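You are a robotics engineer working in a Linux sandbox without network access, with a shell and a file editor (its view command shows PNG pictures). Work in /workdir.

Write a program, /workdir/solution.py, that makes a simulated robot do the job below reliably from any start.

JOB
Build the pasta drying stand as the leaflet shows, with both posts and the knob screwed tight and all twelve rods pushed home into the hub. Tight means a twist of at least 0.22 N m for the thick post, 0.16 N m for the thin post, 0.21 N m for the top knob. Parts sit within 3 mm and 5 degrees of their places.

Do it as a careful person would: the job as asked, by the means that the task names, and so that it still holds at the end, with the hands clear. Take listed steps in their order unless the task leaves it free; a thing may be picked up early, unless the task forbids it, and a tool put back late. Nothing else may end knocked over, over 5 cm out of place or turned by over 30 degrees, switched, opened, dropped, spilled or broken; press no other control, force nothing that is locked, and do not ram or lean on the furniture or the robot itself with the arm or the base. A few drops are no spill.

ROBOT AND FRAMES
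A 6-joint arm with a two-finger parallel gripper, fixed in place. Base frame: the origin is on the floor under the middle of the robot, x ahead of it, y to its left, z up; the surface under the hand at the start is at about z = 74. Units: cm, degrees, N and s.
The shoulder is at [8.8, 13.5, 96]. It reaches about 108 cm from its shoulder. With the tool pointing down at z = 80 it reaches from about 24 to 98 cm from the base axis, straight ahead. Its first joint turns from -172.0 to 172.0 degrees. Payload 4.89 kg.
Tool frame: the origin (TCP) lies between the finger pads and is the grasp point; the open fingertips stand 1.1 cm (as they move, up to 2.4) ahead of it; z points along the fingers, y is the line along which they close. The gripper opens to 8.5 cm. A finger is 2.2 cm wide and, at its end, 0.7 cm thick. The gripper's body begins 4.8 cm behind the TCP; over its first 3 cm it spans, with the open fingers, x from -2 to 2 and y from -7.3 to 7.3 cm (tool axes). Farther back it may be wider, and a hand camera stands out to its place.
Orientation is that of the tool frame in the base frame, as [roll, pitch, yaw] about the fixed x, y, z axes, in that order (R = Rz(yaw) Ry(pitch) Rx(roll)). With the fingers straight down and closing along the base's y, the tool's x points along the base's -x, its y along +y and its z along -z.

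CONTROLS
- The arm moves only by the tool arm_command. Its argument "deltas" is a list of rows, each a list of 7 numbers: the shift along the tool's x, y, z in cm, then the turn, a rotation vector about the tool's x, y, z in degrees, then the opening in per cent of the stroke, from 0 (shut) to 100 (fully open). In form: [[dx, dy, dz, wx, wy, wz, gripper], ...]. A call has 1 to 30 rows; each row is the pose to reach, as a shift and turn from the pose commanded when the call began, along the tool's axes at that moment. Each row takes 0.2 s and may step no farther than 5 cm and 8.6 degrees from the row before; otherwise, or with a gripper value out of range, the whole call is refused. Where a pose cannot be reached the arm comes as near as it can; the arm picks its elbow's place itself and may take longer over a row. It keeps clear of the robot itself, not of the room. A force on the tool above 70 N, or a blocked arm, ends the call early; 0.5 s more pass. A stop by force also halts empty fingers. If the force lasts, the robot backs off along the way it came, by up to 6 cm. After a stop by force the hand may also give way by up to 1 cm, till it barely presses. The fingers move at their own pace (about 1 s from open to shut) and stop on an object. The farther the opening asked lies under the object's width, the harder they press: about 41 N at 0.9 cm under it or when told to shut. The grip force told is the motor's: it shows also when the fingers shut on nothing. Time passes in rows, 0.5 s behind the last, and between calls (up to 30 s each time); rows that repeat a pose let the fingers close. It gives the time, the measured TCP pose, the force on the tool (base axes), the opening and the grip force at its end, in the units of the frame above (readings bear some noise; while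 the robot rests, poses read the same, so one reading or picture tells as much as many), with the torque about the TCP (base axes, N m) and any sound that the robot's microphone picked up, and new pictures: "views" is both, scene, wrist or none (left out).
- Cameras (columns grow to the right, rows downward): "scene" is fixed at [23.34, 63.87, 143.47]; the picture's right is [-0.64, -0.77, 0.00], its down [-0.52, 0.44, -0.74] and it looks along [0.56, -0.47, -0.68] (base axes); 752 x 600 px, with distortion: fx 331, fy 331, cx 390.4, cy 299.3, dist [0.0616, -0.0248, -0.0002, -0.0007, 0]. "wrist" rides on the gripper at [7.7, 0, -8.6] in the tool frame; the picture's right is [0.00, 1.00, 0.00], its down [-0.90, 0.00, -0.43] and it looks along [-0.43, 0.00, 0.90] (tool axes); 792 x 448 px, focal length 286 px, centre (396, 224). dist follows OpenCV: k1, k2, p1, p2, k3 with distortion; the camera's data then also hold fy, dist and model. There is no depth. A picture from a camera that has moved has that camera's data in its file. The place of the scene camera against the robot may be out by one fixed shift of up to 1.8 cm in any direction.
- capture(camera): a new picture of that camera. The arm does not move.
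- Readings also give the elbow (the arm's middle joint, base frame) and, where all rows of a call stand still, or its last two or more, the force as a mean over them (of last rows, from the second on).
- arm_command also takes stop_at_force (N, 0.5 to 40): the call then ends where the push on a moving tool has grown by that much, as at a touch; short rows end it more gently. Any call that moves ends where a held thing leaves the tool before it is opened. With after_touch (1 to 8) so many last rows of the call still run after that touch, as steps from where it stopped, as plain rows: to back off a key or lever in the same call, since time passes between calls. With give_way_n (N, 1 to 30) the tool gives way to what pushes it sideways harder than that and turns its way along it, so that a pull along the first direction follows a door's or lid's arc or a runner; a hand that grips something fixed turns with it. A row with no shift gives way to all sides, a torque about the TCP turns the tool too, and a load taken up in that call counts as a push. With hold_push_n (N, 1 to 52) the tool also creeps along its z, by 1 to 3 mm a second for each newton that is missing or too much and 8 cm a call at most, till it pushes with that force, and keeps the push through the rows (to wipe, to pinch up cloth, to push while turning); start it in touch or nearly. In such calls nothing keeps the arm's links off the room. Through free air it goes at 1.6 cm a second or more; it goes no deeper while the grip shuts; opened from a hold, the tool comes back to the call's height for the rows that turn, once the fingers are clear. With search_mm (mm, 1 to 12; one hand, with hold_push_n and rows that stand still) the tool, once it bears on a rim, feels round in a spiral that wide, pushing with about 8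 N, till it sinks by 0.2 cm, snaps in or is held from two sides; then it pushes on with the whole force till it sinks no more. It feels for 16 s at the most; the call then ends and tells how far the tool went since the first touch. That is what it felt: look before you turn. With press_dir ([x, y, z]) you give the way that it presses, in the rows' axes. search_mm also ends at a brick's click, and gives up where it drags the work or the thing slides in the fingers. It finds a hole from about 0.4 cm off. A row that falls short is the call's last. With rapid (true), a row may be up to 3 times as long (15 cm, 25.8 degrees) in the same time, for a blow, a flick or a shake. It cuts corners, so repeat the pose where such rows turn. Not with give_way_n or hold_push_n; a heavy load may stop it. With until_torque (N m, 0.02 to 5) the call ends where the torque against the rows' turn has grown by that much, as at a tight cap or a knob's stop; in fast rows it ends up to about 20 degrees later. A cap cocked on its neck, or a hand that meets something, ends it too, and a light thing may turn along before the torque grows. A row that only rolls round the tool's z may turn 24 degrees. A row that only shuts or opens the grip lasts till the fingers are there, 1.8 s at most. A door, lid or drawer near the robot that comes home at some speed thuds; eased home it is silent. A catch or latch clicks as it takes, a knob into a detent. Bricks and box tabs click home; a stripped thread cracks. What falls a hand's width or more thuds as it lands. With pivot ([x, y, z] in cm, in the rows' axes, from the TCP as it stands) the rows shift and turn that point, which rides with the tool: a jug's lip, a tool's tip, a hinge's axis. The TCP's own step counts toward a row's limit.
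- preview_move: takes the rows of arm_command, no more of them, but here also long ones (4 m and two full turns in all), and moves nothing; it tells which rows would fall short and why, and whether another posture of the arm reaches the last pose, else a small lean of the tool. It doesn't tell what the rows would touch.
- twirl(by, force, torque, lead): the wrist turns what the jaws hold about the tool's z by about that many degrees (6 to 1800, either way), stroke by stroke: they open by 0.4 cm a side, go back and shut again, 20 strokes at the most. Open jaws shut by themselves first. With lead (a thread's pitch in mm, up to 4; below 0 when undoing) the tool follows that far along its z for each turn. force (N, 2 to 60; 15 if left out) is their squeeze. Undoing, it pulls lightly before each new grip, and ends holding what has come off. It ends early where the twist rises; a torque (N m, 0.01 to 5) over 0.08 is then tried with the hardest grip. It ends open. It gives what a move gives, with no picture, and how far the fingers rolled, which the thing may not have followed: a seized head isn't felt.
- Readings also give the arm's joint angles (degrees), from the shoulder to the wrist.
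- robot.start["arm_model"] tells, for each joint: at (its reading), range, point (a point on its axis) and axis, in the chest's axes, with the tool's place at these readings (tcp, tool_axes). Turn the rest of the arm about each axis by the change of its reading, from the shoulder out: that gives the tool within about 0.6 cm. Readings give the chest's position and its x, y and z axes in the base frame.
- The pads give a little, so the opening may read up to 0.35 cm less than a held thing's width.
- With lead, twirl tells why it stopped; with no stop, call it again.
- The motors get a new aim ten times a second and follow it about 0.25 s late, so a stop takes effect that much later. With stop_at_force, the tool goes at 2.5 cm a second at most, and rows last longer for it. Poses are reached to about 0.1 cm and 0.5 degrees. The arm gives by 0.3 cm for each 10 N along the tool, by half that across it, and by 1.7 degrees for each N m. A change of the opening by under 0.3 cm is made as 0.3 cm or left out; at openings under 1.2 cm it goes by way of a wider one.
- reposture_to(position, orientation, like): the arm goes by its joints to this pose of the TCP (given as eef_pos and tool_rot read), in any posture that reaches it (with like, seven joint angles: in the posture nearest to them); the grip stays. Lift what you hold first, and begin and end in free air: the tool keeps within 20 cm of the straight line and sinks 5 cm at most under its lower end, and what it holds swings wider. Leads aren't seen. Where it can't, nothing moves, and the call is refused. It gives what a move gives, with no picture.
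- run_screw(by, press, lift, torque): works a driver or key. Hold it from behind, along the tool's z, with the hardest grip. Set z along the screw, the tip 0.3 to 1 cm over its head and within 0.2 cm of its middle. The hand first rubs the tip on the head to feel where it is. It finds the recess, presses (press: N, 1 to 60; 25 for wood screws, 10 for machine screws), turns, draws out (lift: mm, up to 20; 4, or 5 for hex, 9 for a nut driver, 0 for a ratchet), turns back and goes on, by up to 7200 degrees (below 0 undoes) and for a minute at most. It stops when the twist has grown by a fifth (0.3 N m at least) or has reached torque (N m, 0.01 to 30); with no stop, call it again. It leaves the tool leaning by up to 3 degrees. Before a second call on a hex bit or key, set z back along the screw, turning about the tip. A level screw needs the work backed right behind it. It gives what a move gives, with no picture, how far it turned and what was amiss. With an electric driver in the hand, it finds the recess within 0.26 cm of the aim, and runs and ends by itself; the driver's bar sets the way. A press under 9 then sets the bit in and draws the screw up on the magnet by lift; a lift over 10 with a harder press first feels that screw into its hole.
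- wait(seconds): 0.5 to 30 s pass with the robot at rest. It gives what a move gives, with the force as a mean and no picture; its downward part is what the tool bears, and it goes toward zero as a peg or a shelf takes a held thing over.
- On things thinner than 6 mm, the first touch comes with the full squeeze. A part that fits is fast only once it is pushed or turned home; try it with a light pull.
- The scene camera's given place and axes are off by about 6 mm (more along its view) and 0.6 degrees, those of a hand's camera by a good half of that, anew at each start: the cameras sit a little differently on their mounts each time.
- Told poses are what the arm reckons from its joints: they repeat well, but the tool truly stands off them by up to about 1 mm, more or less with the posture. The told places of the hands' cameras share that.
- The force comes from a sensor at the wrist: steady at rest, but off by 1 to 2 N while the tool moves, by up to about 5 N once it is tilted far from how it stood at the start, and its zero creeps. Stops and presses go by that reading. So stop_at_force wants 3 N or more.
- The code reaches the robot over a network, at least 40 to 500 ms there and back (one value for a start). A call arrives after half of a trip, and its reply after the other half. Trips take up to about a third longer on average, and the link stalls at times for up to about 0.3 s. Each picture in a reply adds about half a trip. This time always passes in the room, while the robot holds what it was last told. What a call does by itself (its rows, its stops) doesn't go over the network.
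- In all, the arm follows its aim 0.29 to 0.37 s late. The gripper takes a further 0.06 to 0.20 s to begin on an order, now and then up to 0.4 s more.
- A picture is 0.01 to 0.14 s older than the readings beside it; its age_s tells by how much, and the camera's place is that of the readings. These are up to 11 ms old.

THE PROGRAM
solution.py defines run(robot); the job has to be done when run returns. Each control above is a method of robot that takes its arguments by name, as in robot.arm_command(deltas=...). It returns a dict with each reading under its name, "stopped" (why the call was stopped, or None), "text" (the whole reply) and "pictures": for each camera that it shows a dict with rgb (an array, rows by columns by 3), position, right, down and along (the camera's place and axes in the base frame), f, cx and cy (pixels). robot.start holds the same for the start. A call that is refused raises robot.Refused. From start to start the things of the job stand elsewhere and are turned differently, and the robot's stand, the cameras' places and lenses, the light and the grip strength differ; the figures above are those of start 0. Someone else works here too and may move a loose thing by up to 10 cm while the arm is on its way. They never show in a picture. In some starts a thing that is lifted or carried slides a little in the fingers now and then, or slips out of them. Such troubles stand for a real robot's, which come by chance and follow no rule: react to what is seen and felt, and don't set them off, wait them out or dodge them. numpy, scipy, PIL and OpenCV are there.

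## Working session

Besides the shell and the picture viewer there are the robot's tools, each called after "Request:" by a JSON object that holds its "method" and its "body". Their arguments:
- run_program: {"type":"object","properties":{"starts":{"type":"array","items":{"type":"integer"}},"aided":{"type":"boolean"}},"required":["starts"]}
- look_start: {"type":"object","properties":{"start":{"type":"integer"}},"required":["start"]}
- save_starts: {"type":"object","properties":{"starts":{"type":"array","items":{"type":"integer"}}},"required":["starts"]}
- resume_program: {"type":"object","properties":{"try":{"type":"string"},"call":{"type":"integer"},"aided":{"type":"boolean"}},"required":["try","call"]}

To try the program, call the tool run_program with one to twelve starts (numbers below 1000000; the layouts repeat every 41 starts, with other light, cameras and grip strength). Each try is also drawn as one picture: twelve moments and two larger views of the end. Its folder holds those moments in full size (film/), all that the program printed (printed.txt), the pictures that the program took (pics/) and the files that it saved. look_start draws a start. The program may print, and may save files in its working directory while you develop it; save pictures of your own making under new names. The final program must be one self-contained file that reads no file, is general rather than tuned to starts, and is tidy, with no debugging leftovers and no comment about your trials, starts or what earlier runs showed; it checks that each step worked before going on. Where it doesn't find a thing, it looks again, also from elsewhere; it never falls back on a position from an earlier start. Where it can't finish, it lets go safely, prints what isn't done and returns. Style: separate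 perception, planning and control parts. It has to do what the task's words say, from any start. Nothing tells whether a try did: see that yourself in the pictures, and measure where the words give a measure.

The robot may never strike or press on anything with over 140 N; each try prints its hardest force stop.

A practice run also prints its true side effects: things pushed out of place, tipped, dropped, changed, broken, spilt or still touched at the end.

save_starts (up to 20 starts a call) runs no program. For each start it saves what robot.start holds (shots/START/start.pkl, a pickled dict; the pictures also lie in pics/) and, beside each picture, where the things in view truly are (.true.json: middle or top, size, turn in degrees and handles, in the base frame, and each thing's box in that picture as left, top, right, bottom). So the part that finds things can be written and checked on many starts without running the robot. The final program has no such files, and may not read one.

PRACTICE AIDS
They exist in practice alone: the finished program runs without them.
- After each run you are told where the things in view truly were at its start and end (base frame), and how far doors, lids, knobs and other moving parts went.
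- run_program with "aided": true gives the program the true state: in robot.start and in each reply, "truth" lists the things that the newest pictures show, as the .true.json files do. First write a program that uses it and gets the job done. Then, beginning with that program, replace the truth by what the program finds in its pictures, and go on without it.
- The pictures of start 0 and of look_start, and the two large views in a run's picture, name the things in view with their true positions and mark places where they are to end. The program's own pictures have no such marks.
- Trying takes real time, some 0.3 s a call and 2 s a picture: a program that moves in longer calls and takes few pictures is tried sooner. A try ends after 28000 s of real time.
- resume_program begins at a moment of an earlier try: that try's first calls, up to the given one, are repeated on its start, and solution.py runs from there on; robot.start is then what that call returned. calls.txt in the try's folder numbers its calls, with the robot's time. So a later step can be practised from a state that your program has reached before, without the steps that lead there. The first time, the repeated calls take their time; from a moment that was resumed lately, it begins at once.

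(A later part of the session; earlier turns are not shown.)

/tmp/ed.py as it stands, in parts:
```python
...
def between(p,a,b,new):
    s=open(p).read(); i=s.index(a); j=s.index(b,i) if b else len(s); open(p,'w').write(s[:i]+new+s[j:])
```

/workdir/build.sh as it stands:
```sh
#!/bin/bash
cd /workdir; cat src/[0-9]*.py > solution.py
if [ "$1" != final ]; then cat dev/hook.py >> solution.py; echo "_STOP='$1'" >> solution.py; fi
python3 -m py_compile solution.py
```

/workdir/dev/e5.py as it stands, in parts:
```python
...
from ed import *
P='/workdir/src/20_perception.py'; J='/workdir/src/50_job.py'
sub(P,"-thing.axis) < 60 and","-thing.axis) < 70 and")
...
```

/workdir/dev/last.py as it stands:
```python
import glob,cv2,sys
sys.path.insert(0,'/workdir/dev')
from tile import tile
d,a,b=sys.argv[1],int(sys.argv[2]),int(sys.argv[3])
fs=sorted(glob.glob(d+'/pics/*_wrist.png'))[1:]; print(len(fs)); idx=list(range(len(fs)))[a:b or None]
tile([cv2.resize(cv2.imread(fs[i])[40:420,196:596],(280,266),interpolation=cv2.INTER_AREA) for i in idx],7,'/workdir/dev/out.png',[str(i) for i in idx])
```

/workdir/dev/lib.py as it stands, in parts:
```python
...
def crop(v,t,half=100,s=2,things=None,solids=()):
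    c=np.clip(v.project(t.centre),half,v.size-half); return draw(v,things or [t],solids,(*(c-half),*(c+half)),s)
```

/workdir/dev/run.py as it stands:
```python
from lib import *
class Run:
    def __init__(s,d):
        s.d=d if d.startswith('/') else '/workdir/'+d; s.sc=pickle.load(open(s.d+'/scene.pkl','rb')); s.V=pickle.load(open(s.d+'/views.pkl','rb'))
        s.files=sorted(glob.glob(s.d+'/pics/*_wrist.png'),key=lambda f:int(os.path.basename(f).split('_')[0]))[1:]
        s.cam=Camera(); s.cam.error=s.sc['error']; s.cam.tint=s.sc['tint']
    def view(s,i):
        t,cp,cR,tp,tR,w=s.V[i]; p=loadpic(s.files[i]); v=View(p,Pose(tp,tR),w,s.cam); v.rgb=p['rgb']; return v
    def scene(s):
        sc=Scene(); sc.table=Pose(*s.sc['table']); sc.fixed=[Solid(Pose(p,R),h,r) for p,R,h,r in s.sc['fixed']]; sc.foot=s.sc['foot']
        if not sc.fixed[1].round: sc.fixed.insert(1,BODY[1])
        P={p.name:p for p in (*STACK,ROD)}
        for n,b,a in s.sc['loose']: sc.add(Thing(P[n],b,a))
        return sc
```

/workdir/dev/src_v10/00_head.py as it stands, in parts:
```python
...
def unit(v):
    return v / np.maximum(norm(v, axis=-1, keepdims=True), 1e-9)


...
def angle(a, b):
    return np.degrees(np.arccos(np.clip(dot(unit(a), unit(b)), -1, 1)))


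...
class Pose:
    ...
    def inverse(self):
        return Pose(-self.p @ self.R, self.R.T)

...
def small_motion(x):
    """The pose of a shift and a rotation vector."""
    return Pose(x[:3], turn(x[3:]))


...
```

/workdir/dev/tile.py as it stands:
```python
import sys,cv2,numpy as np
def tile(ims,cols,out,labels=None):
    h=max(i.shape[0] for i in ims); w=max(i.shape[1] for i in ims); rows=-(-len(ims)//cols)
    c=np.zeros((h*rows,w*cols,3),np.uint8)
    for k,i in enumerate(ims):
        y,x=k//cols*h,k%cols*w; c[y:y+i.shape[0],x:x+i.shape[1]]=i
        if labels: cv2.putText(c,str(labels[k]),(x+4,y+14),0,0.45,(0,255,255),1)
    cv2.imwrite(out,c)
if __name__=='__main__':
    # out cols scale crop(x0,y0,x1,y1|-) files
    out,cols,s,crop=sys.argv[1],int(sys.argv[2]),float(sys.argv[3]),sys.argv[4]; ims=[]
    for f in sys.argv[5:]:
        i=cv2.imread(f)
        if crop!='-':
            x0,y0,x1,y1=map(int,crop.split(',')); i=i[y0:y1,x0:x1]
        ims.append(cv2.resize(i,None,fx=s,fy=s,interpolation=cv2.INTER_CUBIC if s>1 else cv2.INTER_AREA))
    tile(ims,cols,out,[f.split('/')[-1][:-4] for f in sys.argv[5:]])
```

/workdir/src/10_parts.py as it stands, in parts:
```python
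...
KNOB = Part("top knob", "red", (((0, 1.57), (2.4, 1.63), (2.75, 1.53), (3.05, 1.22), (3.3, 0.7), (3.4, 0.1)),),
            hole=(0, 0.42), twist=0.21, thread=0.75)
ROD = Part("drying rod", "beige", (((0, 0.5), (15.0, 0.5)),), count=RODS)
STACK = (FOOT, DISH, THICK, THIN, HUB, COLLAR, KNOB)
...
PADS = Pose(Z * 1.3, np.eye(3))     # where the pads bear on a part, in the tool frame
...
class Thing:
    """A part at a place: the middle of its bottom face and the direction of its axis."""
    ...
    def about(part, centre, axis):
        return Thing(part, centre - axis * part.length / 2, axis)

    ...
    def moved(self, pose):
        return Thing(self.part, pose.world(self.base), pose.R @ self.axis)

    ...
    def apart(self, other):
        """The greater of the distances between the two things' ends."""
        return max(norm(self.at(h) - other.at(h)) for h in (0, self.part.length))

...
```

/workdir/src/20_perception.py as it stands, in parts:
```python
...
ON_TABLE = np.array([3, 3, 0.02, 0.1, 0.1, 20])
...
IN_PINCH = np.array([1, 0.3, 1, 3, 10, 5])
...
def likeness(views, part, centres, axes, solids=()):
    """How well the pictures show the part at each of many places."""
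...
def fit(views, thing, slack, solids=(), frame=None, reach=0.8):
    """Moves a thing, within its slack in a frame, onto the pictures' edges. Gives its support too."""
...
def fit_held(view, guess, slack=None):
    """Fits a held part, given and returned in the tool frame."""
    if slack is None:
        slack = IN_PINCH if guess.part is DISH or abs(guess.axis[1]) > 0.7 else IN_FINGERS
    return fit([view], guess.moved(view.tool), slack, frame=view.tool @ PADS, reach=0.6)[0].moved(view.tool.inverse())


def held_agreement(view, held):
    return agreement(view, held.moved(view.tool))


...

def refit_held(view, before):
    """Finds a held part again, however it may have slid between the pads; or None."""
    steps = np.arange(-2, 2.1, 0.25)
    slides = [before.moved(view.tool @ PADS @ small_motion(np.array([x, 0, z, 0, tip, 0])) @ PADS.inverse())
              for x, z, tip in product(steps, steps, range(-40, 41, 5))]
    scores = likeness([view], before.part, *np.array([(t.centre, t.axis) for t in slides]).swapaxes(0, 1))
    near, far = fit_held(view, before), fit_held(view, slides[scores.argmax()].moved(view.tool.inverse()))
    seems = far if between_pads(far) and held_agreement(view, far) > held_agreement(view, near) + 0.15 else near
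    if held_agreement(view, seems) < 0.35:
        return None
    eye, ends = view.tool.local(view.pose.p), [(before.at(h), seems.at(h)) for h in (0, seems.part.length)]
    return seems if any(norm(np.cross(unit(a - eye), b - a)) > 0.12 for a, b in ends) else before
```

Request:
{"method": "run_program", "body": {"starts": [21,22,23,24]}}

```text
start 21: the program ran to its end; ended at 1020 s after 420 calls; force stops 0; side effects: none; picture: runs/061_start21/film.png
truly, at the start (base frame, cm): marble foot middle [46.5, -15.4, 76.2], turned -110.0 degrees; flour dish middle [79.4, -16.1, 75.2], turned -147.0 degrees; rod hub middle [48.5, -61.5, 75.8], turned 80.0 degrees; brass collar middle [92.3, -10.4, 74.5], turned 56.0 degrees; drying rod middle [75.6, 12.5, 76.1], turned -32.0 degrees; drying rod middle [73.9, 9.8, 76.1], turned -32.0 degrees; drying rod middle [72.2, 7.1, 76.1], turned -32.0 degrees; drying rod middle [70.5, 4.4, 76.1], turned -32.0 degrees; drying rod middle [68.8, 1.7, 76.1], turned -32.0 degrees; drying rod middle [67.1, -1.0, 76.1], turned -32.0 degrees; drying rod middle [33.0, -32.3, 76.1], turned -31.0 degrees; drying rod middle [31.4, -35.1, 76.1], turned -31.0 degrees; drying rod middle [29.7, -37.8, 76.1], turned -31.0 degrees; drying rod middle [28.1, -40.6, 76.1], turned -31.0 degrees; drying rod middle [26.4, -43.3, 76.1], turned -31.0 degrees; drying rod middle [24.8, -46.1, 76.1], turned -31.0 degrees
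truly, at the end (base frame, cm): marble foot middle [46.4, -15.4, 76.2], turned -109.0 degrees; flour dish middle [46.4, -15.4, 77.4], turned -170.0 degrees; rod hub middle [46.5, -15.4, 95.9], turned 107.0 degrees; brass collar middle [46.5, -15.4, 98.2], turned 27.0 degrees; drying rod middle [75.6, 12.5, 76.1], turned -32.0 degrees; drying rod middle [73.9, 9.8, 76.1], turned -32.0 degrees; drying rod middle [72.2, 7.1, 76.1], turned -32.0 degrees; drying rod middle [70.5, 4.4, 76.1], turned -32.0 degrees; drying rod middle [68.8, 1.7, 76.1], turned -32.0 degrees; drying rod middle [67.1, -1.0, 76.1], turned -32.0 degrees; drying rod middle [33.0, -32.3, 76.1], turned -31.0 degrees; drying rod middle [31.4, -35.1, 76.1], turned -31.0 degrees; drying rod middle [29.7, -37.8, 76.1], turned -31.0 degrees; drying rod middle [28.1, -40.6, 76.1], turned -31.0 degrees; drying rod middle [26.4, -43.3, 76.1], turned -31.0 degrees; drying rod middle [24.8, -46.1, 76.1], turned -31.0 degrees
Trying again: a move was stopped: stopped in row 3: the held thing left the tool; the commanded pose is now the measured one.
The thick post is tight at 0.42 N m.
The thin post is tight at 0.35 N m.
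Trying again: a move was stopped: stopped in row 17: the held thing left the tool; the commanded pose is now the measured one.
practice: seen with axis [-0.,0.,-1.]
Trying again: the top knob is not on its stud.
Trying again: the top knob did not go over the stud.
The top knob is tight at 0.29 N m.
Not finished (practice ends). Left to do: 12 rods not home.

start 22: the program ran to its end; ended at 871 s after 380 calls; force stops 0; side effects: none; picture: runs/061_start22/film.png
truly, at the start (base frame, cm): marble foot middle [72.7, -25.9, 76.2], turned 38.0 degrees; flour dish middle [99.6, -10.5, 75.2], turned -108.0 degrees; rod hub middle [47.6, -64.6, 75.8], turned 43.0 degrees; brass collar middle [88.5, -33.8, 74.5], turned -17.0 degrees; drying rod middle [86.5, 6.4, 76.1], turned -49.0 degrees; drying rod middle [84.1, 4.3, 76.1], turned -49.0 degrees; drying rod middle [81.7, 2.2, 76.1], turned -49.0 degrees; drying rod middle [79.2, 0.1, 76.1], turned -49.0 degrees; drying rod middle [76.8, -2.0, 76.1], turned -49.0 degrees; drying rod middle [74.4, -4.1, 76.1], turned -49.0 degrees; drying rod middle [43.6, -37.1, 76.1], turned -35.0 degrees; drying rod middle [41.7, -39.7, 76.1], turned -35.0 degrees; drying rod middle [39.9, -42.3, 76.1], turned -35.0 degrees; drying rod middle [38.0, -44.9, 76.1], turned -35.0 degrees; drying rod middle [36.2, -47.5, 76.1], turned -35.0 degrees; drying rod middle [34.3, -50.1, 76.1], turned -35.0 degrees
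truly, at the end (base frame, cm): marble foot middle [72.7, -25.9, 76.2], turned 38.0 degrees; flour dish middle [72.7, -25.9, 77.4], turned -128.0 degrees; rod hub middle [72.7, -25.9, 95.9], turned 73.0 degrees; brass collar middle [72.8, -25.9, 98.2], turned -23.0 degrees; drying rod middle [86.5, 6.4, 76.1], turned -49.0 degrees; drying rod middle [84.1, 4.3, 76.1], turned -49.0 degrees; drying rod middle [81.7, 2.2, 76.1], turned -49.0 degrees; drying rod middle [79.2, 0.1, 76.1], turned -49.0 degrees; drying rod middle [76.8, -2.0, 76.1], turned -49.0 degrees; drying rod middle [74.4, -4.1, 76.1], turned -49.0 degrees; drying rod middle [43.6, -37.1, 76.1], turned -35.0 degrees; drying rod middle [41.7, -39.7, 76.1], turned -35.0 degrees; drying rod middle [39.9, -42.3, 76.1], turned -35.0 degrees; drying rod middle [38.0, -44.9, 76.1], turned -35.0 degrees; drying rod middle [36.2, -47.5, 76.1], turned -35.0 degrees; drying rod middle [34.3, -50.1, 76.1], turned -35.0 degrees
Trying again: a move was stopped: stopped in row 5: the held thing left the tool; the commanded pose is now the measured one.
The thick post is tight at 0.32 N m.
The thin post is tight at 0.26 N m.
Trying again: the top knob cannot reach its place as it is held.
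Trying again: a move was stopped: stopped in row 7: the held thing left the tool; the commanded pose is now the measured one.
practice: seen with axis [-0.58,-0.04,-0.81]
The top knob is tight at 0.32 N m.
Not finished (practice ends). Left to do: 12 rods not home.

start 23: the program ran to its end; ended at 848 s after 324 calls; force stops 0; side effects: none; picture: runs/061_start23/film.png
truly, at the start (base frame, cm): marble foot middle [64.7, -21.7, 76.2], turned 174.0 degrees; flour dish middle [93.4, -14.9, 75.2], turned 45.0 degrees; rod hub middle [20.8, -55.4, 75.8], turned 155.0 degrees; brass collar middle [102.2, -5.0, 74.5], turned 177.0 degrees; drying rod middle [83.6, 9.0, 76.1], turned -31.0 degrees; drying rod middle [81.9, 6.3, 76.1], turned -31.0 degrees; drying rod middle [80.3, 3.5, 76.1], turned -31.0 degrees; drying rod middle [78.6, 0.8, 76.1], turned -31.0 degrees; drying rod middle [77.0, -2.0, 76.1], turned -31.0 degrees; drying rod middle [75.4, -4.7, 76.1], turned -31.0 degrees; drying rod middle [46.5, -40.5, 76.1], turned -21.0 degrees; drying rod middle [45.4, -43.5, 76.1], turned -21.0 degrees; drying rod middle [44.3, -46.5, 76.1], turned -21.0 degrees; drying rod middle [43.1, -49.5, 76.1], turned -21.0 degrees; drying rod middle [42.0, -52.5, 76.1], turned -21.0 degrees; drying rod middle [40.9, -55.5, 76.1], turned -21.0 degrees
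truly, at the end (base frame, cm): marble foot middle [64.7, -21.6, 76.2], turned 174.0 degrees; flour dish middle [64.7, -21.6, 77.4], turned 33.0 degrees; rod hub middle [64.7, -21.7, 95.9], turned -134.0 degrees; brass collar middle [64.7, -21.7, 98.2], turned 150.0 degrees; drying rod middle [83.6, 9.0, 76.1], turned -31.0 degrees; drying rod middle [81.9, 6.3, 76.1], turned -31.0 degrees; drying rod middle [80.3, 3.5, 76.1], turned -31.0 degrees; drying rod middle [78.6, 0.8, 76.1], turned -31.0 degrees; drying rod middle [77.0, -2.0, 76.1], turned -31.0 degrees; drying rod middle [75.4, -4.7, 76.1], turned -31.0 degrees; drying rod middle [46.5, -40.5, 76.1], turned -21.0 degrees; drying rod middle [45.4, -43.5, 76.1], turned -21.0 degrees; drying rod middle [44.3, -46.5, 76.1], turned -21.0 degrees; drying rod middle [43.1, -49.5, 76.1], turned -21.0 degrees; drying rod middle [42.0, -52.5, 76.1], turned -21.0 degrees; drying rod middle [40.9, -55.5, 76.1], turned -21.0 degrees
The thick post is tight at 0.38 N m.
The thin post is tight at 0.31 N m.
practice: seen with axis [0.,0.,-1.]
The top knob is tight at 0.30 N m.
Not finished (practice ends). Left to do: 12 rods not home.

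start 24: the program ran to its end; ended at 876 s after 411 calls; force stops 0; side effects: none; picture: runs/061_start24/film.png
truly, at the start (base frame, cm): marble foot middle [67.6, -30.5, 76.2], turned 54.0 degrees; flour dish middle [89.1, -17.9, 75.2], turned -152.0 degrees; rod hub middle [55.2, -72.4, 75.8], turned -65.0 degrees; brass collar middle [50.5, -18.5, 74.5], turned 104.0 degrees; drying rod middle [72.9, 3.8, 76.1], turned -44.0 degrees; drying rod middle [70.7, 1.4, 76.1], turned -44.0 degrees; drying rod middle [68.5, -0.9, 76.1], turned -44.0 degrees; drying rod middle [66.3, -3.2, 76.1], turned -44.0 degrees; drying rod middle [64.0, -5.5, 76.1], turned -44.0 degrees; drying rod middle [61.8, -7.8, 76.1], turned -44.0 degrees; drying rod middle [40.0, -40.5, 76.1], turned -46.0 degrees; drying rod middle [37.7, -42.7, 76.1], turned -46.0 degrees; drying rod middle [35.4, -44.9, 76.1], turned -46.0 degrees; drying rod middle [33.1, -47.1, 76.1], turned -46.0 degrees; drying rod middle [30.8, -49.4, 76.1], turned -46.0 degrees; drying rod middle [28.5, -51.6, 76.1], turned -46.0 degrees
truly, at the end (base frame, cm): marble foot middle [67.6, -30.5, 76.2], turned 53.0 degrees; flour dish middle [67.6, -30.6, 77.4], turned -168.0 degrees; rod hub middle [67.5, -30.6, 95.9], turned -27.0 degrees; brass collar middle [67.5, -30.6, 98.2], turned 104.0 degrees; drying rod middle [72.9, 3.8, 76.1], turned -44.0 degrees; drying rod middle [70.7, 1.4, 76.1], turned -44.0 degrees; drying rod middle [68.5, -0.9, 76.1], turned -44.0 degrees; drying rod middle [66.3, -3.2, 76.1], turned -44.0 degrees; drying rod middle [64.0, -5.5, 76.1], turned -44.0 degrees; drying rod middle [61.8, -7.8, 76.1], turned -44.0 degrees; drying rod middle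 [40.0, -40.5, 76.1], turned -46.0 degrees; drying rod middle [37.7, -42.7, 76.1], turned -46.0 degrees; drying rod middle [35.4, -44.9, 76.1], turned -46.0 degrees; drying rod middle [33.1, -47.1, 76.1], turned -46.0 degrees; drying rod middle [30.8, -49.4, 76.1], turned -46.0 degrees; drying rod middle [28.5, -51.6, 76.1], turned -46.0 degrees
Trying again: a move was stopped: stopped in row 7: the held thing left the tool; the commanded pose is now the measured one.
Trying again: a move was stopped: stopped in row 3: the held thing left the tool; the commanded pose is now the measured one.
The thick post is tight at 0.33 N m.
The thin post is tight at 0.36 N m.
Trying again: a move was stopped: stopped in row 5: the held thing left the tool; the commanded pose is now the measured one.
Trying again: the top knob cannot reach its place as it is held.
practice: seen with axis [-0.5,-0.29,-0.81]
The top knob is tight at 0.33 N m.
Not finished (practice ends). Left to do: 12 rods not home.
```

```bash
cd /workdir; awk '/## inverted/{f=1} f' runs/061_start21/log.txt | grep -v 'travel\|fit_mounted\|fit fit_\|go/grip' | cut -c1-200 | head -75; python3 dev/last.py runs/061_start21 -35 0
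```

```text
## inverted
>> put_on top knob
>> shift top knob
>> take top knob top knob
 look 73
  loose resight top knob [57.44,-36.62,75.69] d [0.04,0.09,0.] ang 0.0 sup 1.00 agr 1.00
 c209 t680 take/feel 16 [58.04,-36.04,76.68] e [0.02,-0.,0.04] er [-0.1,0.1,0.2] q7 105 F [-0.7,-1.1,0.7] Tz 0.03 w 4.99 0.0  
 look 74
  loose take top knob [57.44,-36.63,75.69] d [-0.,-0.01,-0.] ang 0.0 sup 0.73 agr 0.77
 c210 t683 take/grip 2 [58.05,-36.04,76.69] e [0.03,-0.,0.05] er [-0.1,0.1,0.2] q7 106 F [-0.8,-0.7,0.8] Tz 0.05 w 3.29 43.8  
 look 75
  fit take top knob [57.4,-36.54,75.69] d [-0.04,0.08,0.01] ang 0.0 sup 0.64
 c213 t694 set_down/feel 16 [35.31,-64.83,76.5] e [0.,0.,0.] er [0.,0.,0.] q7 87 F [0.,-0.1,-0.5] Tz 0.02 w 3.29 43.3 stopped in row 15: the force on the tool changed 
 c214 t696 release/grip 2 [35.31,-64.83,76.5] e [0.,0.,0.] er [0.2,-0.1,0.4] q7 87 F [-0.4,0.4,-1.] Tz -0.04 w 4.92 0.1  
>> take top knob 
 look 76
  loose resight top knob [36.22,-64.78,75.63] d [-0.1,-0.12,0.] ang 0.4 sup 1.00 agr 1.00
 c220 t714 take/feel 17 [37.96,-64.78,76.57] e [0.07,0.01,0.01] er [0.,0.,-0.1] q7 -53 F [-1.1,-1.7,2.8] Tz -0.07 w 4.92 0.1  
 look 77
  loose take top knob [36.14,-64.76,75.63] d [-0.08,0.02,-0.] ang 0.0 sup 1.00 agr 1.00
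 c221 t717 take/grip 2 [37.88,-64.79,76.59] e [-0.01,0.,0.03] er [0.,0.,-0.1] q7 -53 F [-1.1,-1.6,3.] Tz -0.08 w 3.29 43.9  
 look 78
  fit take top knob [36.13,-64.82,75.63] d [-0.01,-0.06,-0.] ang 1.2 sup 0.93
 look 79
>> check_load 
  load [1.77,-0.02,2.7] [-0.7,-0.02,-0.72] agr 0.93 0.34 slid 0.45
 c225 t728 put_on/feel 7 [45.86,-15.3,104.16] e [0.,0.,0.] er [0.,0.,0.] q7 -41 F [0.2,0.2,-0.3] Tz -0.03 w 3.24 43.6 stopped in row 4: the force on the tool changed  
 c226 t736 put_on/search 3 [46.68,-15.26,102.51] e [0.,0.,0.] er [0.,0.,0.] q7 -40 F [0.1,-0.8,-1.1] Tz 0.08 w 3.24 44.3 stopped in row 3: it sank and bears again, or is ['the tool went since the firs
 c227 t737 put_on/feel 4 [46.72,-15.3,102.53] e [0.,0.,0.] er [0.,0.,0.] q7 -40 F [0.2,0.1,-1.] Tz 0.0 w 3.24 43.9 stopped in row 3: the force on the tool changed  
 c228 t739 release/grip 2 [46.73,-15.3,102.54] e [0.01,0.,0.01] er [-0.3,0.6,0.2] q7 -40 F [-0.1,0.1,-1.6] Tz -0.01 w 5.08 0.1  ['heard: thud']
>> screw top knob
 c231 t749 screw/feel 11 [46.46,-15.44,101.48] e [-0.,-0.01,-0.02] er [0.,-0.4,0.3] q7 -160 F [0.5,-0.8,0.6] Tz 0.03 w 4.67 0.0  
 c232 t751 screw/grip 2 [46.44,-15.44,101.49] e [-0.02,-0.01,-0.01] er [0.,-0.3,0.3] q7 -160 F [0.5,-0.9,0.1] Tz 0.03 w 2.88 0.0  
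 c233 t752 screw/grip 2 [46.44,-15.44,101.49] e [-0.02,-0.01,-0.01] er [0.,-0.3,0.3] q7 -160 F [0.4,-0.7,0.2] Tz 0.02 w 2.55 0.1  
!! screw the top knob is not on its stud
>> recover
>> put_on top knob
>> seek top knob
 look 80
 look 81
 look 82
 look 83
 look 84
 look 85
 look 86
>> shift top knob 
>> take top knob top knob
 look 87
  loose resight top knob [61.59,-5.73,75.63] d [0.,-0.06,0.] ang 1.4 sup 1.00 agr 1.00
 c245 t810 take/feel 16 [62.7,-6.36,77.45] e [-0.02,0.03,-0.01] er [-0.,-0.1,-0.1] q7 -30 F [0.6,-1.5,1.6] Tz 0.03 w 5.04 0.1  
 look 88
  loose take top knob [61.58,-5.73,75.63] d [-0.01,-0.01,-0.01] ang 1.5 sup 0.97 agr 0.96
 c246 t813 take/grip 2 [62.71,-6.38,77.47] e [-0.01,0.01,0.01] er [-0.,-0.1,-0.1] q7 -30 F [0.8,-1.3,2.2] Tz 0.04 w 3.29 44.2  
 look 89
  fit take top knob [61.57,-5.74,75.63] d [-0.01,-0.,-0.] ang 0.0 sup 0.92
 c249 t826 set_down/feel 16 [17.38,-62.69,77.68] e [0.,0.,0.] er [0.,0.,0.] q7 26 F [1.2,-0.8,-0.2] Tz 0.07 w 3.29 43.4 stopped in row 16: the force on the tool changed 
 c250 t827 release/grip 2 [17.38,-62.7,77.69] e [0.,-0.01,0.01] er [0.,0.,0.] q7 26 F [1.2,-0.8,0.2] Tz 0.06 w 5.04 0.2  
>> take top knob 
 look 90
  loose resight top knob [17.18,-61.41,75.63] d [-0.64,0.25,0.] ang 0.8 sup 1.00 agr 1.00
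 c254 t838 take/feel 18 [16.37,-62.91,76.51] e [0.01,-0.04,-0.05] er [-0.1,0.2,0.1] q7 15 F [-0.2,-0.7,0.9] Tz 0.07 w 5.04 0.0  
 look 91
  loose take top knob [17.21,-61.35,75.63] d [0.03,0.05,-0.] ang 0.2 sup 0.94 agr 0.92
 c255 t841 take/grip 2 [16.36,-62.91,76.53] e [-0.,-0.04,-0.03] er [-0.1,0.2,0.1] q7 15 F [-0.3,-0.9,1.] Tz 0.08 w 3.29 44.4  
 look 92
  fit take top knob [17.19,-61.31,75.63] d [-0.02,0.04,-0.] ang 0.5 sup 0.98
 look 93
>> check_load 
  load [1.56,-0.07,3.07] [-0.69,0.02,-0.72] agr 0.94 0.36 slid 0.27
 c259 t852 put_on/feel 7 [45.8,-14.59,104.33] e [0.,0.,0.] er [0.,0.,0.] q7 15 F [0.1,-0.2,-0.6] Tz 0.0 w 3.29 43.3 stopped in row 3: the force on the tool changed  
 c260 t858 put_on/search 3 [46.01,-14.84,103.8] e [0.,0.,0.] er [0.,0.,0.] q7 15 F [1.,-0.4,-1.5] Tz -0.04 w 3.29 43.9 stopped in row 3: it sank and bears again, or is ['the tool went since the first 
!! put_on the top knob did not go over the stud
>> recover
>> put_back
 c263 t867 set_down/feel 16 [27.46,-68.14,77.68] e [0.,0.,0.] er [0.,0.,0.] q7 -62 F [-0.7,-1.7,2.8] Tz -0.08 w 3.29 44.4 stopped in row 9: the force on the tool changed  
100
```

View /workdir/dev/out.png

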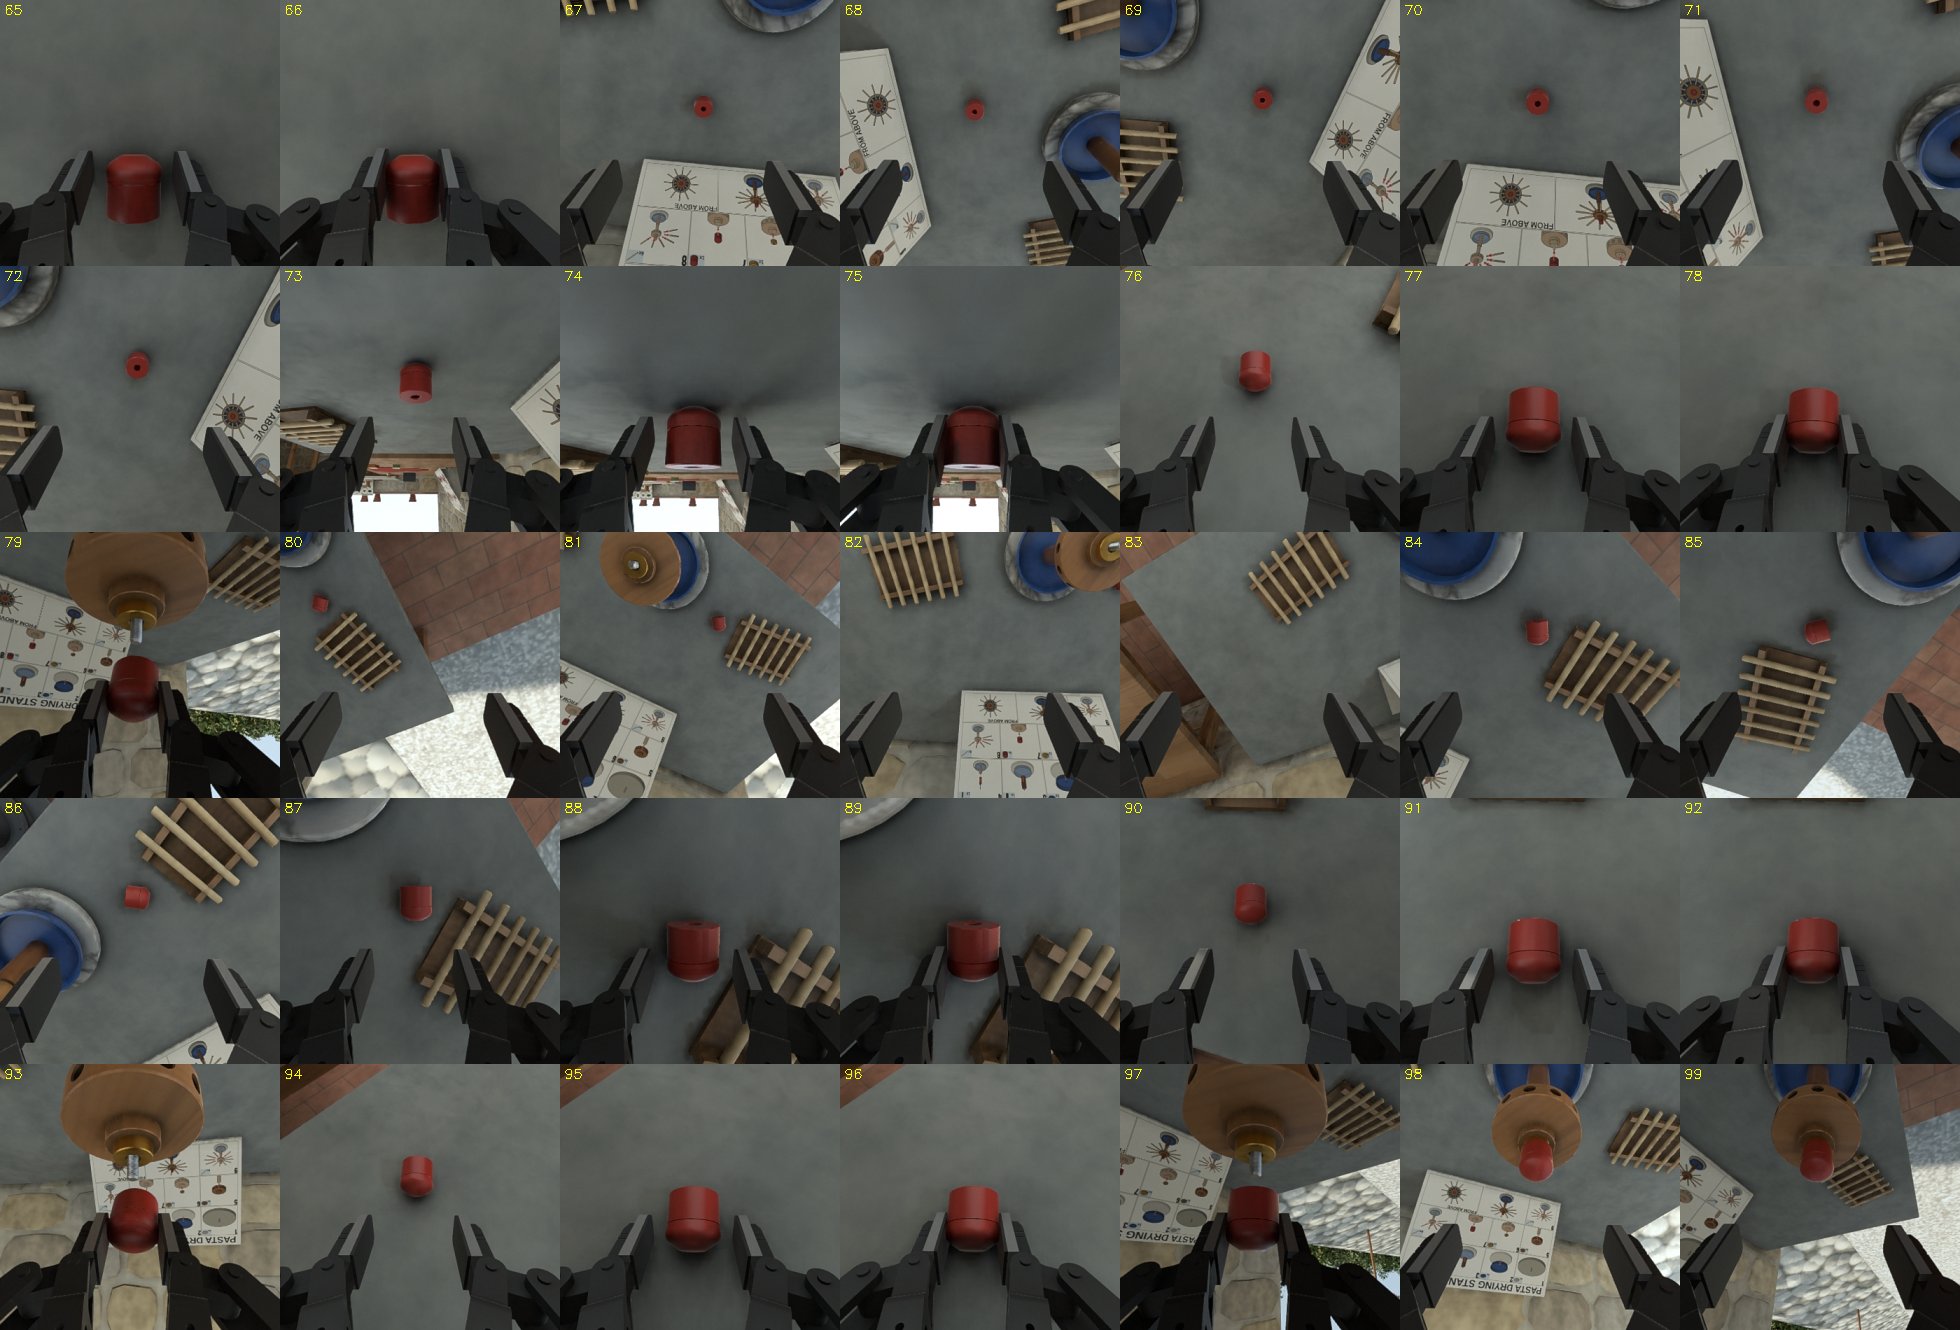

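```bash
cd /workdir/dev; cat > t_held.py <<'EOF'
from run import *
r=Run('runs/061_start21'); ims=[]
for i0,i1,c,ax in ((78,79,[36.13,-64.82,75.63],None),(92,93,[17.19,-61.31,75.63],None),(96,97,None,None)):
    v0,v1=r.view(i0),r.view(i1)
    g=Thing(KNOB,np.array([1.6,0,3.05]),unit(np.array([-.7,0,-.71]))); before=fit_held(v0,g,IN_PINCH); print('before',before.base,before.axis,held_agreement(v0,before),held_agreement(v1,before))
    s=refit_held(v1,before); print(' refit',s.base,s.axis,held_agreement(v1,s))
    res=[]
    for tip in range(-60,61,15):
        for x,z in product((-.7,0,.7),repeat=2):
            t=before.moved(PADS@small_motion(np.array([x,0,z,0,tip,0]))@PADS.inverse()); f=fit_held(v1,t); res.append((held_agreement(v1,f),tip,f))
    res.sort(key=lambda a:-a[0])
    for a,tip,f in res[:5]: print('   %.2f'%a,f.centre-before.centre,'ang %.0f'%angle(f.axis,before.axis),tip)
    ims+=[crop(v0,before.moved(v0.tool),60,3),crop(v1,s.moved(v1.tool),60,3),crop(v1,res[0][2].moved(v1.tool),60,3)]
tile(ims,3,'out.png')
EOF
python3 t_held.py
```

```text
before [ 1.62 -0.01  3.24] [-0.65 -0.01 -0.76] 0.9389344541947268 0.33452050144188794
 refit [0.84 0.04 3.59] [-0.36 -0.01 -0.93] 0.952138171321576
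   0.90 [-0.11  0.05 -0.13] ang 30 -30
   0.90 [-0.12  0.05 -0.11] ang 30 -30
   0.89 [-0.12  0.04 -0.11] ang 30 -30
   0.89 [-0.14  0.04 -0.08] ang 30 -30
   0.89 [-0.13  0.04 -0.1 ] ang 30 -30
before [ 1.71 -0.09  3.22] [-0.66  0.01 -0.75] 0.9473381251596636 0.390968398685478
 refit [ 1.43 -0.07  3.2 ] [-0.65  0.01 -0.76] 0.7300089915886004
   0.96 [-0.38  0.05  0.21] ang 30 -30
   0.95 [-0.34  0.05  0.16] ang 31 -30
   0.94 [-0.32  0.05  0.14] ang 31 -30
   0.94 [-0.36  0.05  0.19] ang 30 -30
   0.94 [-0.37  0.05  0.19] ang 30 -30
before [ 1.66 -0.02  3.2 ] [-0.65 -0.01 -0.76] 0.922775755743352 0.7706316915730896
 refit [ 1.66 -0.02  3.2 ] [-0.65 -0.01 -0.76] 0.7706316915730896
   0.81 [ 0.   -0.01 -0.03] ang 0 0
   0.81 [ 0.01 -0.01 -0.04] ang 0 0
   0.80 [-0.   -0.01 -0.01] ang 0 0
   0.80 [-0.02 -0.01  0.03] ang 0 0
   0.78 [-0.01 -0.01  0.  ] ang 0 0
```

View /workdir/dev/out.png

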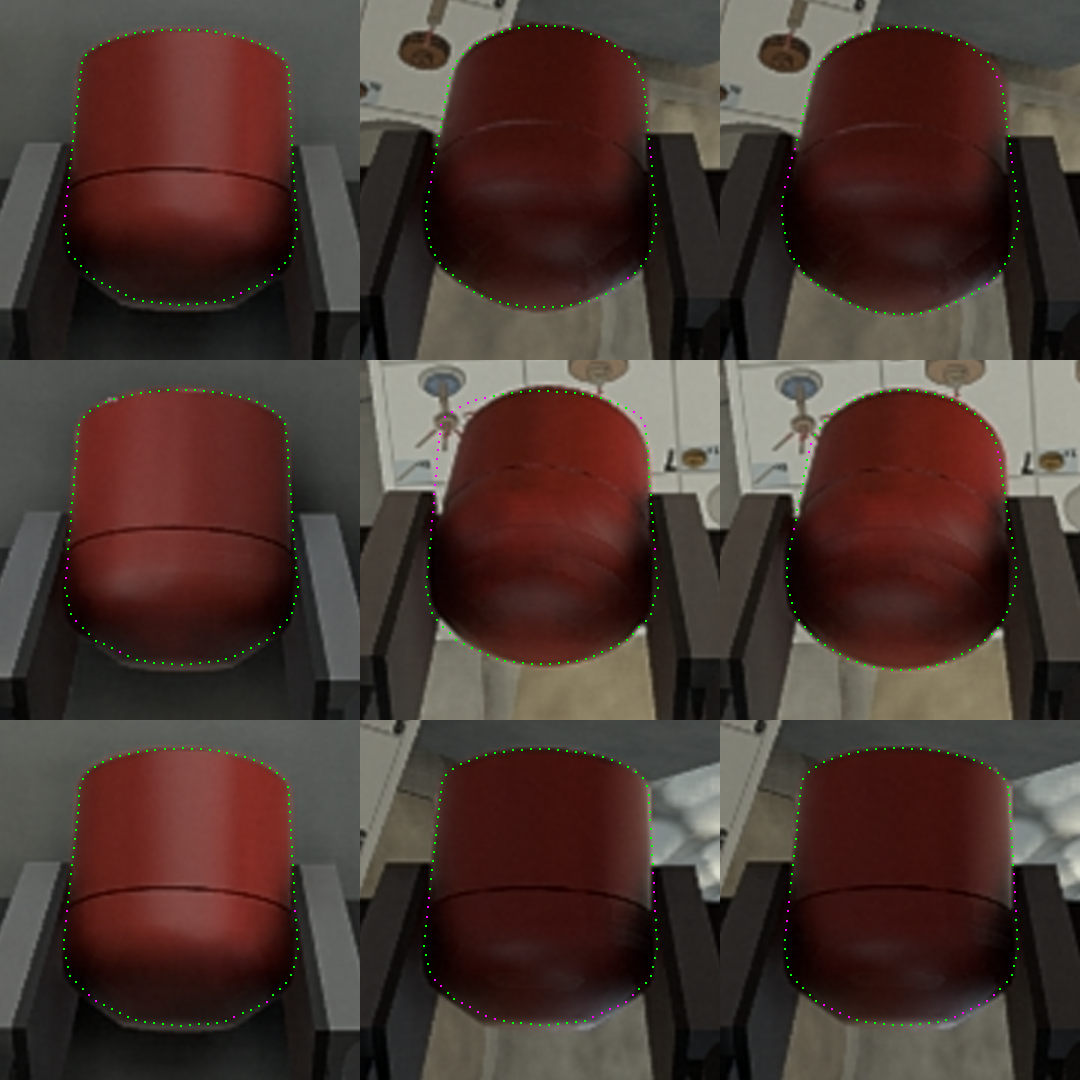

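```bash
cd /workdir; python3 - <<'EOF'
import sys; sys.path.insert(0,'/workdir/dev')
from ed import *
P='/workdir/src/20_perception.py'
s=open(P).read(); open('/workdir/dev/old_refit.py','w').write(s[s.index('def refit_held('):].replace('def refit_held','def old_refit'))
between(P,'def refit_held(','    if held_agreement(view, seems) < 0.35:','''def likely_slides(view, before):
    """Where a held part may have slid to, by its colour: the best place at each of its likeliest tilts."""
    steps, best = np.arange(-2, 2.1, 0.25), []
    for tip in range(-40, 41, 5):
        slides = [before.moved(view.tool @ PADS @ small_motion(np.array([x, 0, z, 0, tip, 0])) @ PADS.inverse())
                  for x, z in product(steps, steps)]
        scores = likeness([view], before.part, *np.array([(t.centre, t.axis) for t in slides]).swapaxes(0, 1))
        best.append((scores.max(), slides[scores.argmax()].moved(view.tool.inverse())))
    top = max(score for score, _ in best)
    return [slide for score, slide in best if score > top - 0.05]


def refit_held(view, before):
    """Finds a held part again, however it may have slid between the pads; or None."""
    near = fit_held(view, before)
    fits = [fit_held(view, slide) for slide in likely_slides(view, before)]
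    far = max(filter(between_pads, fits), key=partial(held_agreement, view), default=near)
    seems = far if held_agreement(view, far) > held_agreement(view, near) + 0.15 else near
''')
EOF
cd dev; python3 t_held.py | grep -v '^   '; cat > t_slide.py <<'EOF'
from run import *
import re,lib
from multiprocessing import Pool
exec(open('old_refit.py').read())
PN={p.name:p for p in (*STACK,ROD)}
def job(d):
    out=[]
    try: r=Run(d)
    except Exception: return out
    if len(r.files)!=len(r.V): return out
    look=tk=None
    for l in open(d+'/log.txt'):
        if l.startswith(' look'): look=int(l.split()[1])
        if l.startswith('>> take'): tk=None
        m=re.match(r'  fit take (.*?) \[(.*?)\]',l)
        if m: tk=(look,PN[m[1]],np.array(eval(m[2])))
        m=re.match(r'  load .* agr (\S+) (\S+) slid',l)
        if m and tk and float(m[2])<float(m[1])-0.15:
            i0,part,c=tk; tk=None; v0,v1=r.view(i0),r.view(look); h=unit(np.cross(Z,v0.tool.R[:,1]))
            gs=[fit([v0],Thing.about(part,c,a),ON_TABLE,reach=0.4)[0].moved(v0.tool.inverse()) for a in (Z,h,-h)]
            before=fit_held(v0,max(gs,key=lambda g:held_agreement(v0,g)))
            if held_agreement(v0,before)<float(m[1])-0.2: continue
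            a,b=old_refit(v1,before),refit_held(v1,before)
            if a is None or b is None: out.append((d[-12:],look,part.name,a is None,b is None,None)); continue
            ims=[crop(v1,t.moved(v1.tool),110,1) for t in (a,b)] if a.apart(b)>0.2 else None
            out.append((d[-12:],look,part.name,'%.2f>%.2f'%(held_agreement(v1,a),held_agreement(v1,b)),'%.1f %.0f'%(a.apart(b),angle(a.axis,b.axis)),ims))
    return out
if __name__=='__main__':
    ds=[d for d in sorted(glob.glob('/workdir/runs/0[2-6]*')) if os.path.exists(d+'/views.pkl')]
    R=[x for o in Pool(2).map(job,ds,1) for x in o]; print(len(R),{n:sum(x[2]==n for x in R) for n in PN})
    D=[x for x in R if x[-1] or x[3] is True or x[4] is True]
    for x in D: print(*x[:-1])
    D=[x for x in D if x[-1]][:20]; tile([i for x in D for i in x[-1]],8,'out.png',[s for x in D for s in x[3:5]])
EOF
timeout 560 python3 t_slide.py
```

```text
before [ 1.62 -0.01  3.24] [-0.65 -0.01 -0.76] 0.9389344541947268 0.33452050144188794
 refit [0.75 0.04 3.6 ] [-0.28 -0.01 -0.96] 0.9537522903685107
before [ 1.71 -0.09  3.22] [-0.66  0.01 -0.75] 0.9473381251596636 0.390968398685478
 refit [ 0.54 -0.03  3.85] [-0.21  0.01 -0.98] 0.975133681553803
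before [ 1.66 -0.02  3.2 ] [-0.65 -0.01 -0.76] 0.922775755743352 0.7706316915730896
 refit [ 1.66 -0.02  3.2 ] [-0.65 -0.01 -0.76] 0.7706316915730896
23 {'marble foot': 0, 'flour dish': 0, 'thick post': 6, 'thin post': 0, 'rod hub': 2, 'brass collar': 1, 'top knob': 5, 'drying rod': 9}
s/059_start2 67 top knob 0.54>0.81 1.9 34
s/059_start2 78 top knob 0.67>0.83 1.6 39
/061_start21 79 top knob 0.62>0.94 1.2 24
/061_start21 93 top knob 0.73>0.96 1.2 33
```

View /workdir/dev/out.png

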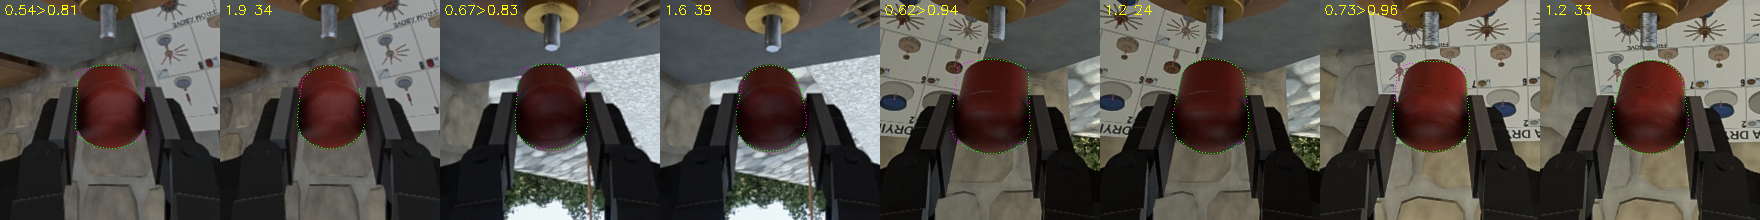

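```bash
cd /workdir; rm -rf dev/src_v10_bak; diff -ru dev/src_v10 src | grep -v '^ ' | cut -c1-170; ./build.sh final; python3 -m pyflakes solution.py 2>/dev/null; awk 'length>120{print FILENAME": "FNR}' solution.py; grep -nE "open\(|pickle|truth|start [0-9]|practice|TODO|debug" solution.py; cp -r src dev/src_v11
```

```text
diff -ru dev/src_v10/10_parts.py src/10_parts.py
--- dev/src_v10/10_parts.py	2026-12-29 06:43:00.821231974 +0000
+++ src/10_parts.py	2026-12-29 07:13:19.034745701 +0000
@@ -17,7 +17,7 @@
-    hole: tuple = ()      # (height, radius) of a bore seen from above
+    hole: tuple = ()      # (height, radius) of a bore seen from above; height 0 if it shows from below only
@@ -32,7 +32,7 @@
-        return self.radius * norm(flat(axis)) + self.length / 2 * abs(axis[2])
+        return max(r * norm(flat(axis)) + (self.length / 2 - h) * axis[2] for h, r in self.lumps[0])
@@ -43,7 +43,7 @@
-            twist=0.21, thread=0.75)
+            hole=(0, 0.42), twist=0.21, thread=0.75)
@@ -101,7 +101,12 @@
+    def upside_down(self):
+        return self.axis[2] < 0 and not self.lying
+
+    @property
+        """Whether this is the hub with its boss underneath."""
diff -ru dev/src_v10/20_perception.py src/20_perception.py
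--- dev/src_v10/20_perception.py	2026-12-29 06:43:00.821246774 +0000
+++ src/20_perception.py	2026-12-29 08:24:56.177549965 +0000
@@ -280,8 +280,9 @@
-        height, radius = thing.part.hole
-        pieces.append((circle * radius + Z * height * (frame.local(view.pose.p)[2] > 0), -1, []))
+        (height, radius), sight = thing.part.hole, unit(frame.local(view.pose.p))[2]
+        if height or sight < -0.5:
+            pieces.append((circle * radius + Z * height * (sight > 0), -1, []))
@@ -424,13 +425,28 @@
+def shows_bore(views, thing, solids=()):
+    """Whether this is the knob, and the pictures show the dark bore in the middle of its bottom face."""
+    rings = thing.frame.world(heading(np.arange(0, 360, 45)) * np.array([0.15, 0.9])[:, None, None])
+    tones = [view.brightness_at(rings) for view in views
+             if angle(view.pose.p - thing.base, -thing.axis) < 70 and view.sees(rings, solids).all()]
+    return thing.part is KNOB and np.median([np.median(outer - inner) for inner, outer in tones] or [0]) > 0.5
+
+
+def credit(views, fitted, solids=()):
+    """A fit's support, raised if the knob's bore bears it out."""
+    thing, support = fitted
+    return support + 0.3 * shows_bore(views, thing, solids)
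+
+
-    """Tells the top end of a lying part from its bottom."""
+    """Tells the top end of the knob, or of a lying post, from its bottom."""
-    if thing.part.stud:
-        return max(both, key=lambda t: stud_contrast(views, t, solids))
-        return max((fit(views, t, ON_TABLE, solids, reach=0.5) for t in both), key=lambda f: f[1])[0]
+        same, flipped = (fit(views, t, ON_TABLE, solids, reach=0.5) for t in both)
+        return (flipped if credit(views, flipped, solids) > credit(views, same, solids) + 0.06 else same)[0]
+    if thing.part.stud and thing.lying:
+        return max(both, key=lambda t: stud_contrast(views, t, solids))
@@ -445,9 +461,9 @@
-    if thing.part is HUB:
-        overturned, other = fit(views, thing.reversed(), ANYHOW, solids)
-        thing, support = (overturned, other) if other > support + 0.14 else best
+    if thing.part in (HUB, KNOB):
+        flipped = fit(views, thing.reversed(), ANYHOW, solids)
+        thing, support = flipped if credit(views, flipped, solids) > credit(views, best, solids) + 0.14 else best
@@ -463,13 +479,14 @@
-    fits = [fit(views, guess, ON_TABLE, solids) for guess in guesses if guess.lying or guess.axis[2] > 0.99]
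+    guesses += [guess.reversed() for guess in guesses if fallen and part is KNOB and not guess.lying]
+    fits = [fit(views, guess, ON_TABLE, solids) for guess in guesses if guess.lying or abs(guess.axis[2]) > 0.99]
-    for thing, support in sorted(fits, key=lambda f: -f[1]):
+    for thing, support in sorted(fits, key=lambda f: -credit(views, f, solids)):
-            found.append(right_way_round(views, thing, solids) if thing.lying else thing)
+            found.append(right_way_round(views, thing, solids))
@@ -516,14 +533,24 @@
+def likely_slides(view, before):
+    """Where a held part may have slid to, by its colour: the best place at each of its likeliest tilts."""
+    steps, best = np.arange(-2, 2.1, 0.25), []
+    for tip in range(-40, 41, 5):
+        slides = [before.moved(view.tool @ PADS @ small_motion(np.array([x, 0, z, 0, tip, 0])) @ PADS.inverse())
+                  for x, z in product(steps, steps)]
+        scores = likeness([view], before.part, *np.array([(t.centre, t.axis) for t in slides]).swapaxes(0, 1))
+        best.append((scores.max(), slides[scores.argmax()].moved(view.tool.inverse())))
+    top = max(score for score, _ in best)
+    return [slide for score, slide in best if score > top - 0.05]
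+
+
-    steps = np.arange(-2, 2.1, 0.25)
-    slides = [before.moved(view.tool @ PADS @ small_motion(np.array([x, 0, z, 0, tip, 0])) @ PADS.inverse())
-              for x, z, tip in product(steps, steps, range(-40, 41, 5))]
-    scores = likeness([view], before.part, *np.array([(t.centre, t.axis) for t in slides]).swapaxes(0, 1))
-    near, far = fit_held(view, before), fit_held(view, slides[scores.argmax()].moved(view.tool.inverse()))
-    seems = far if between_pads(far) and held_agreement(view, far) > held_agreement(view, near) + 0.15 else near
+    near = fit_held(view, before)
+    fits = [fit_held(view, slide) for slide in likely_slides(view, before)]
+    far = max(filter(between_pads, fits), key=partial(held_agreement, view), default=near)
+    seems = far if held_agreement(view, far) > held_agreement(view, near) + 0.15 else near
diff -ru dev/src_v10/30_planning.py src/30_planning.py
--- dev/src_v10/30_planning.py	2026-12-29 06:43:00.821311974 +0000
+++ src/30_planning.py	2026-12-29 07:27:52.703040537 +0000
@@ -257,10 +257,11 @@
+    frame = (thing.reversed() if thing.upside_down else thing).frame
-        pose = thing.frame @ Pose(tip - R[:, 2] * fingertip(width), R)
+        pose = frame @ Pose(tip - R[:, 2] * fingertip(width), R)
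@@ -341,11 +342,10 @@
-    hand = held.frame.inverse()
-    first = azimuth(Z @ target.frame.R) - azimuth(hand.R @ (Z @ grasp.pose.R)) if target.lying else 0
-    spins = np.arange(0, 360, ROD_FACET if target.lying else 10)
-    poses = [target.frame @ upright(np.zeros(3), first + spin) @ hand for spin in spins]
-    poses = [pose for pose in poses if angle(pose.R[:, 2], -Z) < 70]
+    frame, hand, up = target.frame, held.frame.inverse(), Z @ grasp.pose.R if grasp.thing.lying else -Z
+    first = azimuth(Z @ frame.R) - azimuth(hand.R @ up) if target.lying else 0
+    spins = turn(Z * (first + np.arange(0, 360, ROD_FACET if target.lying else 10))[:, None])
+    poses = [frame @ Pose(np.zeros(3), R) @ hand for R in spins[angle(frame.R @ spins @ hand.R[:, 2], -Z) < 70]]
@@ -392,11 +392,14 @@
-    """The ways that a thing can be left at the spots: as it rests now, or an overturned hub righted on its rim."""
+    """The ways that a thing can be left at the spots.
+
+    It rests as it does now, but an overturned hub is righted on its rim and an upside-down knob laid on its side.
+    """
-    elif not thing.lying:
+    elif not (thing.lying or thing.upside_down):
diff -ru dev/src_v10/50_job.py src/50_job.py
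--- dev/src_v10/50_job.py	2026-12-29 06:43:00.821270234 +0000
+++ src/50_job.py	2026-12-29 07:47:04.294537069 +0000
@@ -333,8 +333,7 @@
-        if seen.lying and seen.part.stud:
-            seen = right_way_round([view], seen)
+        seen = right_way_round([view], seen)
```

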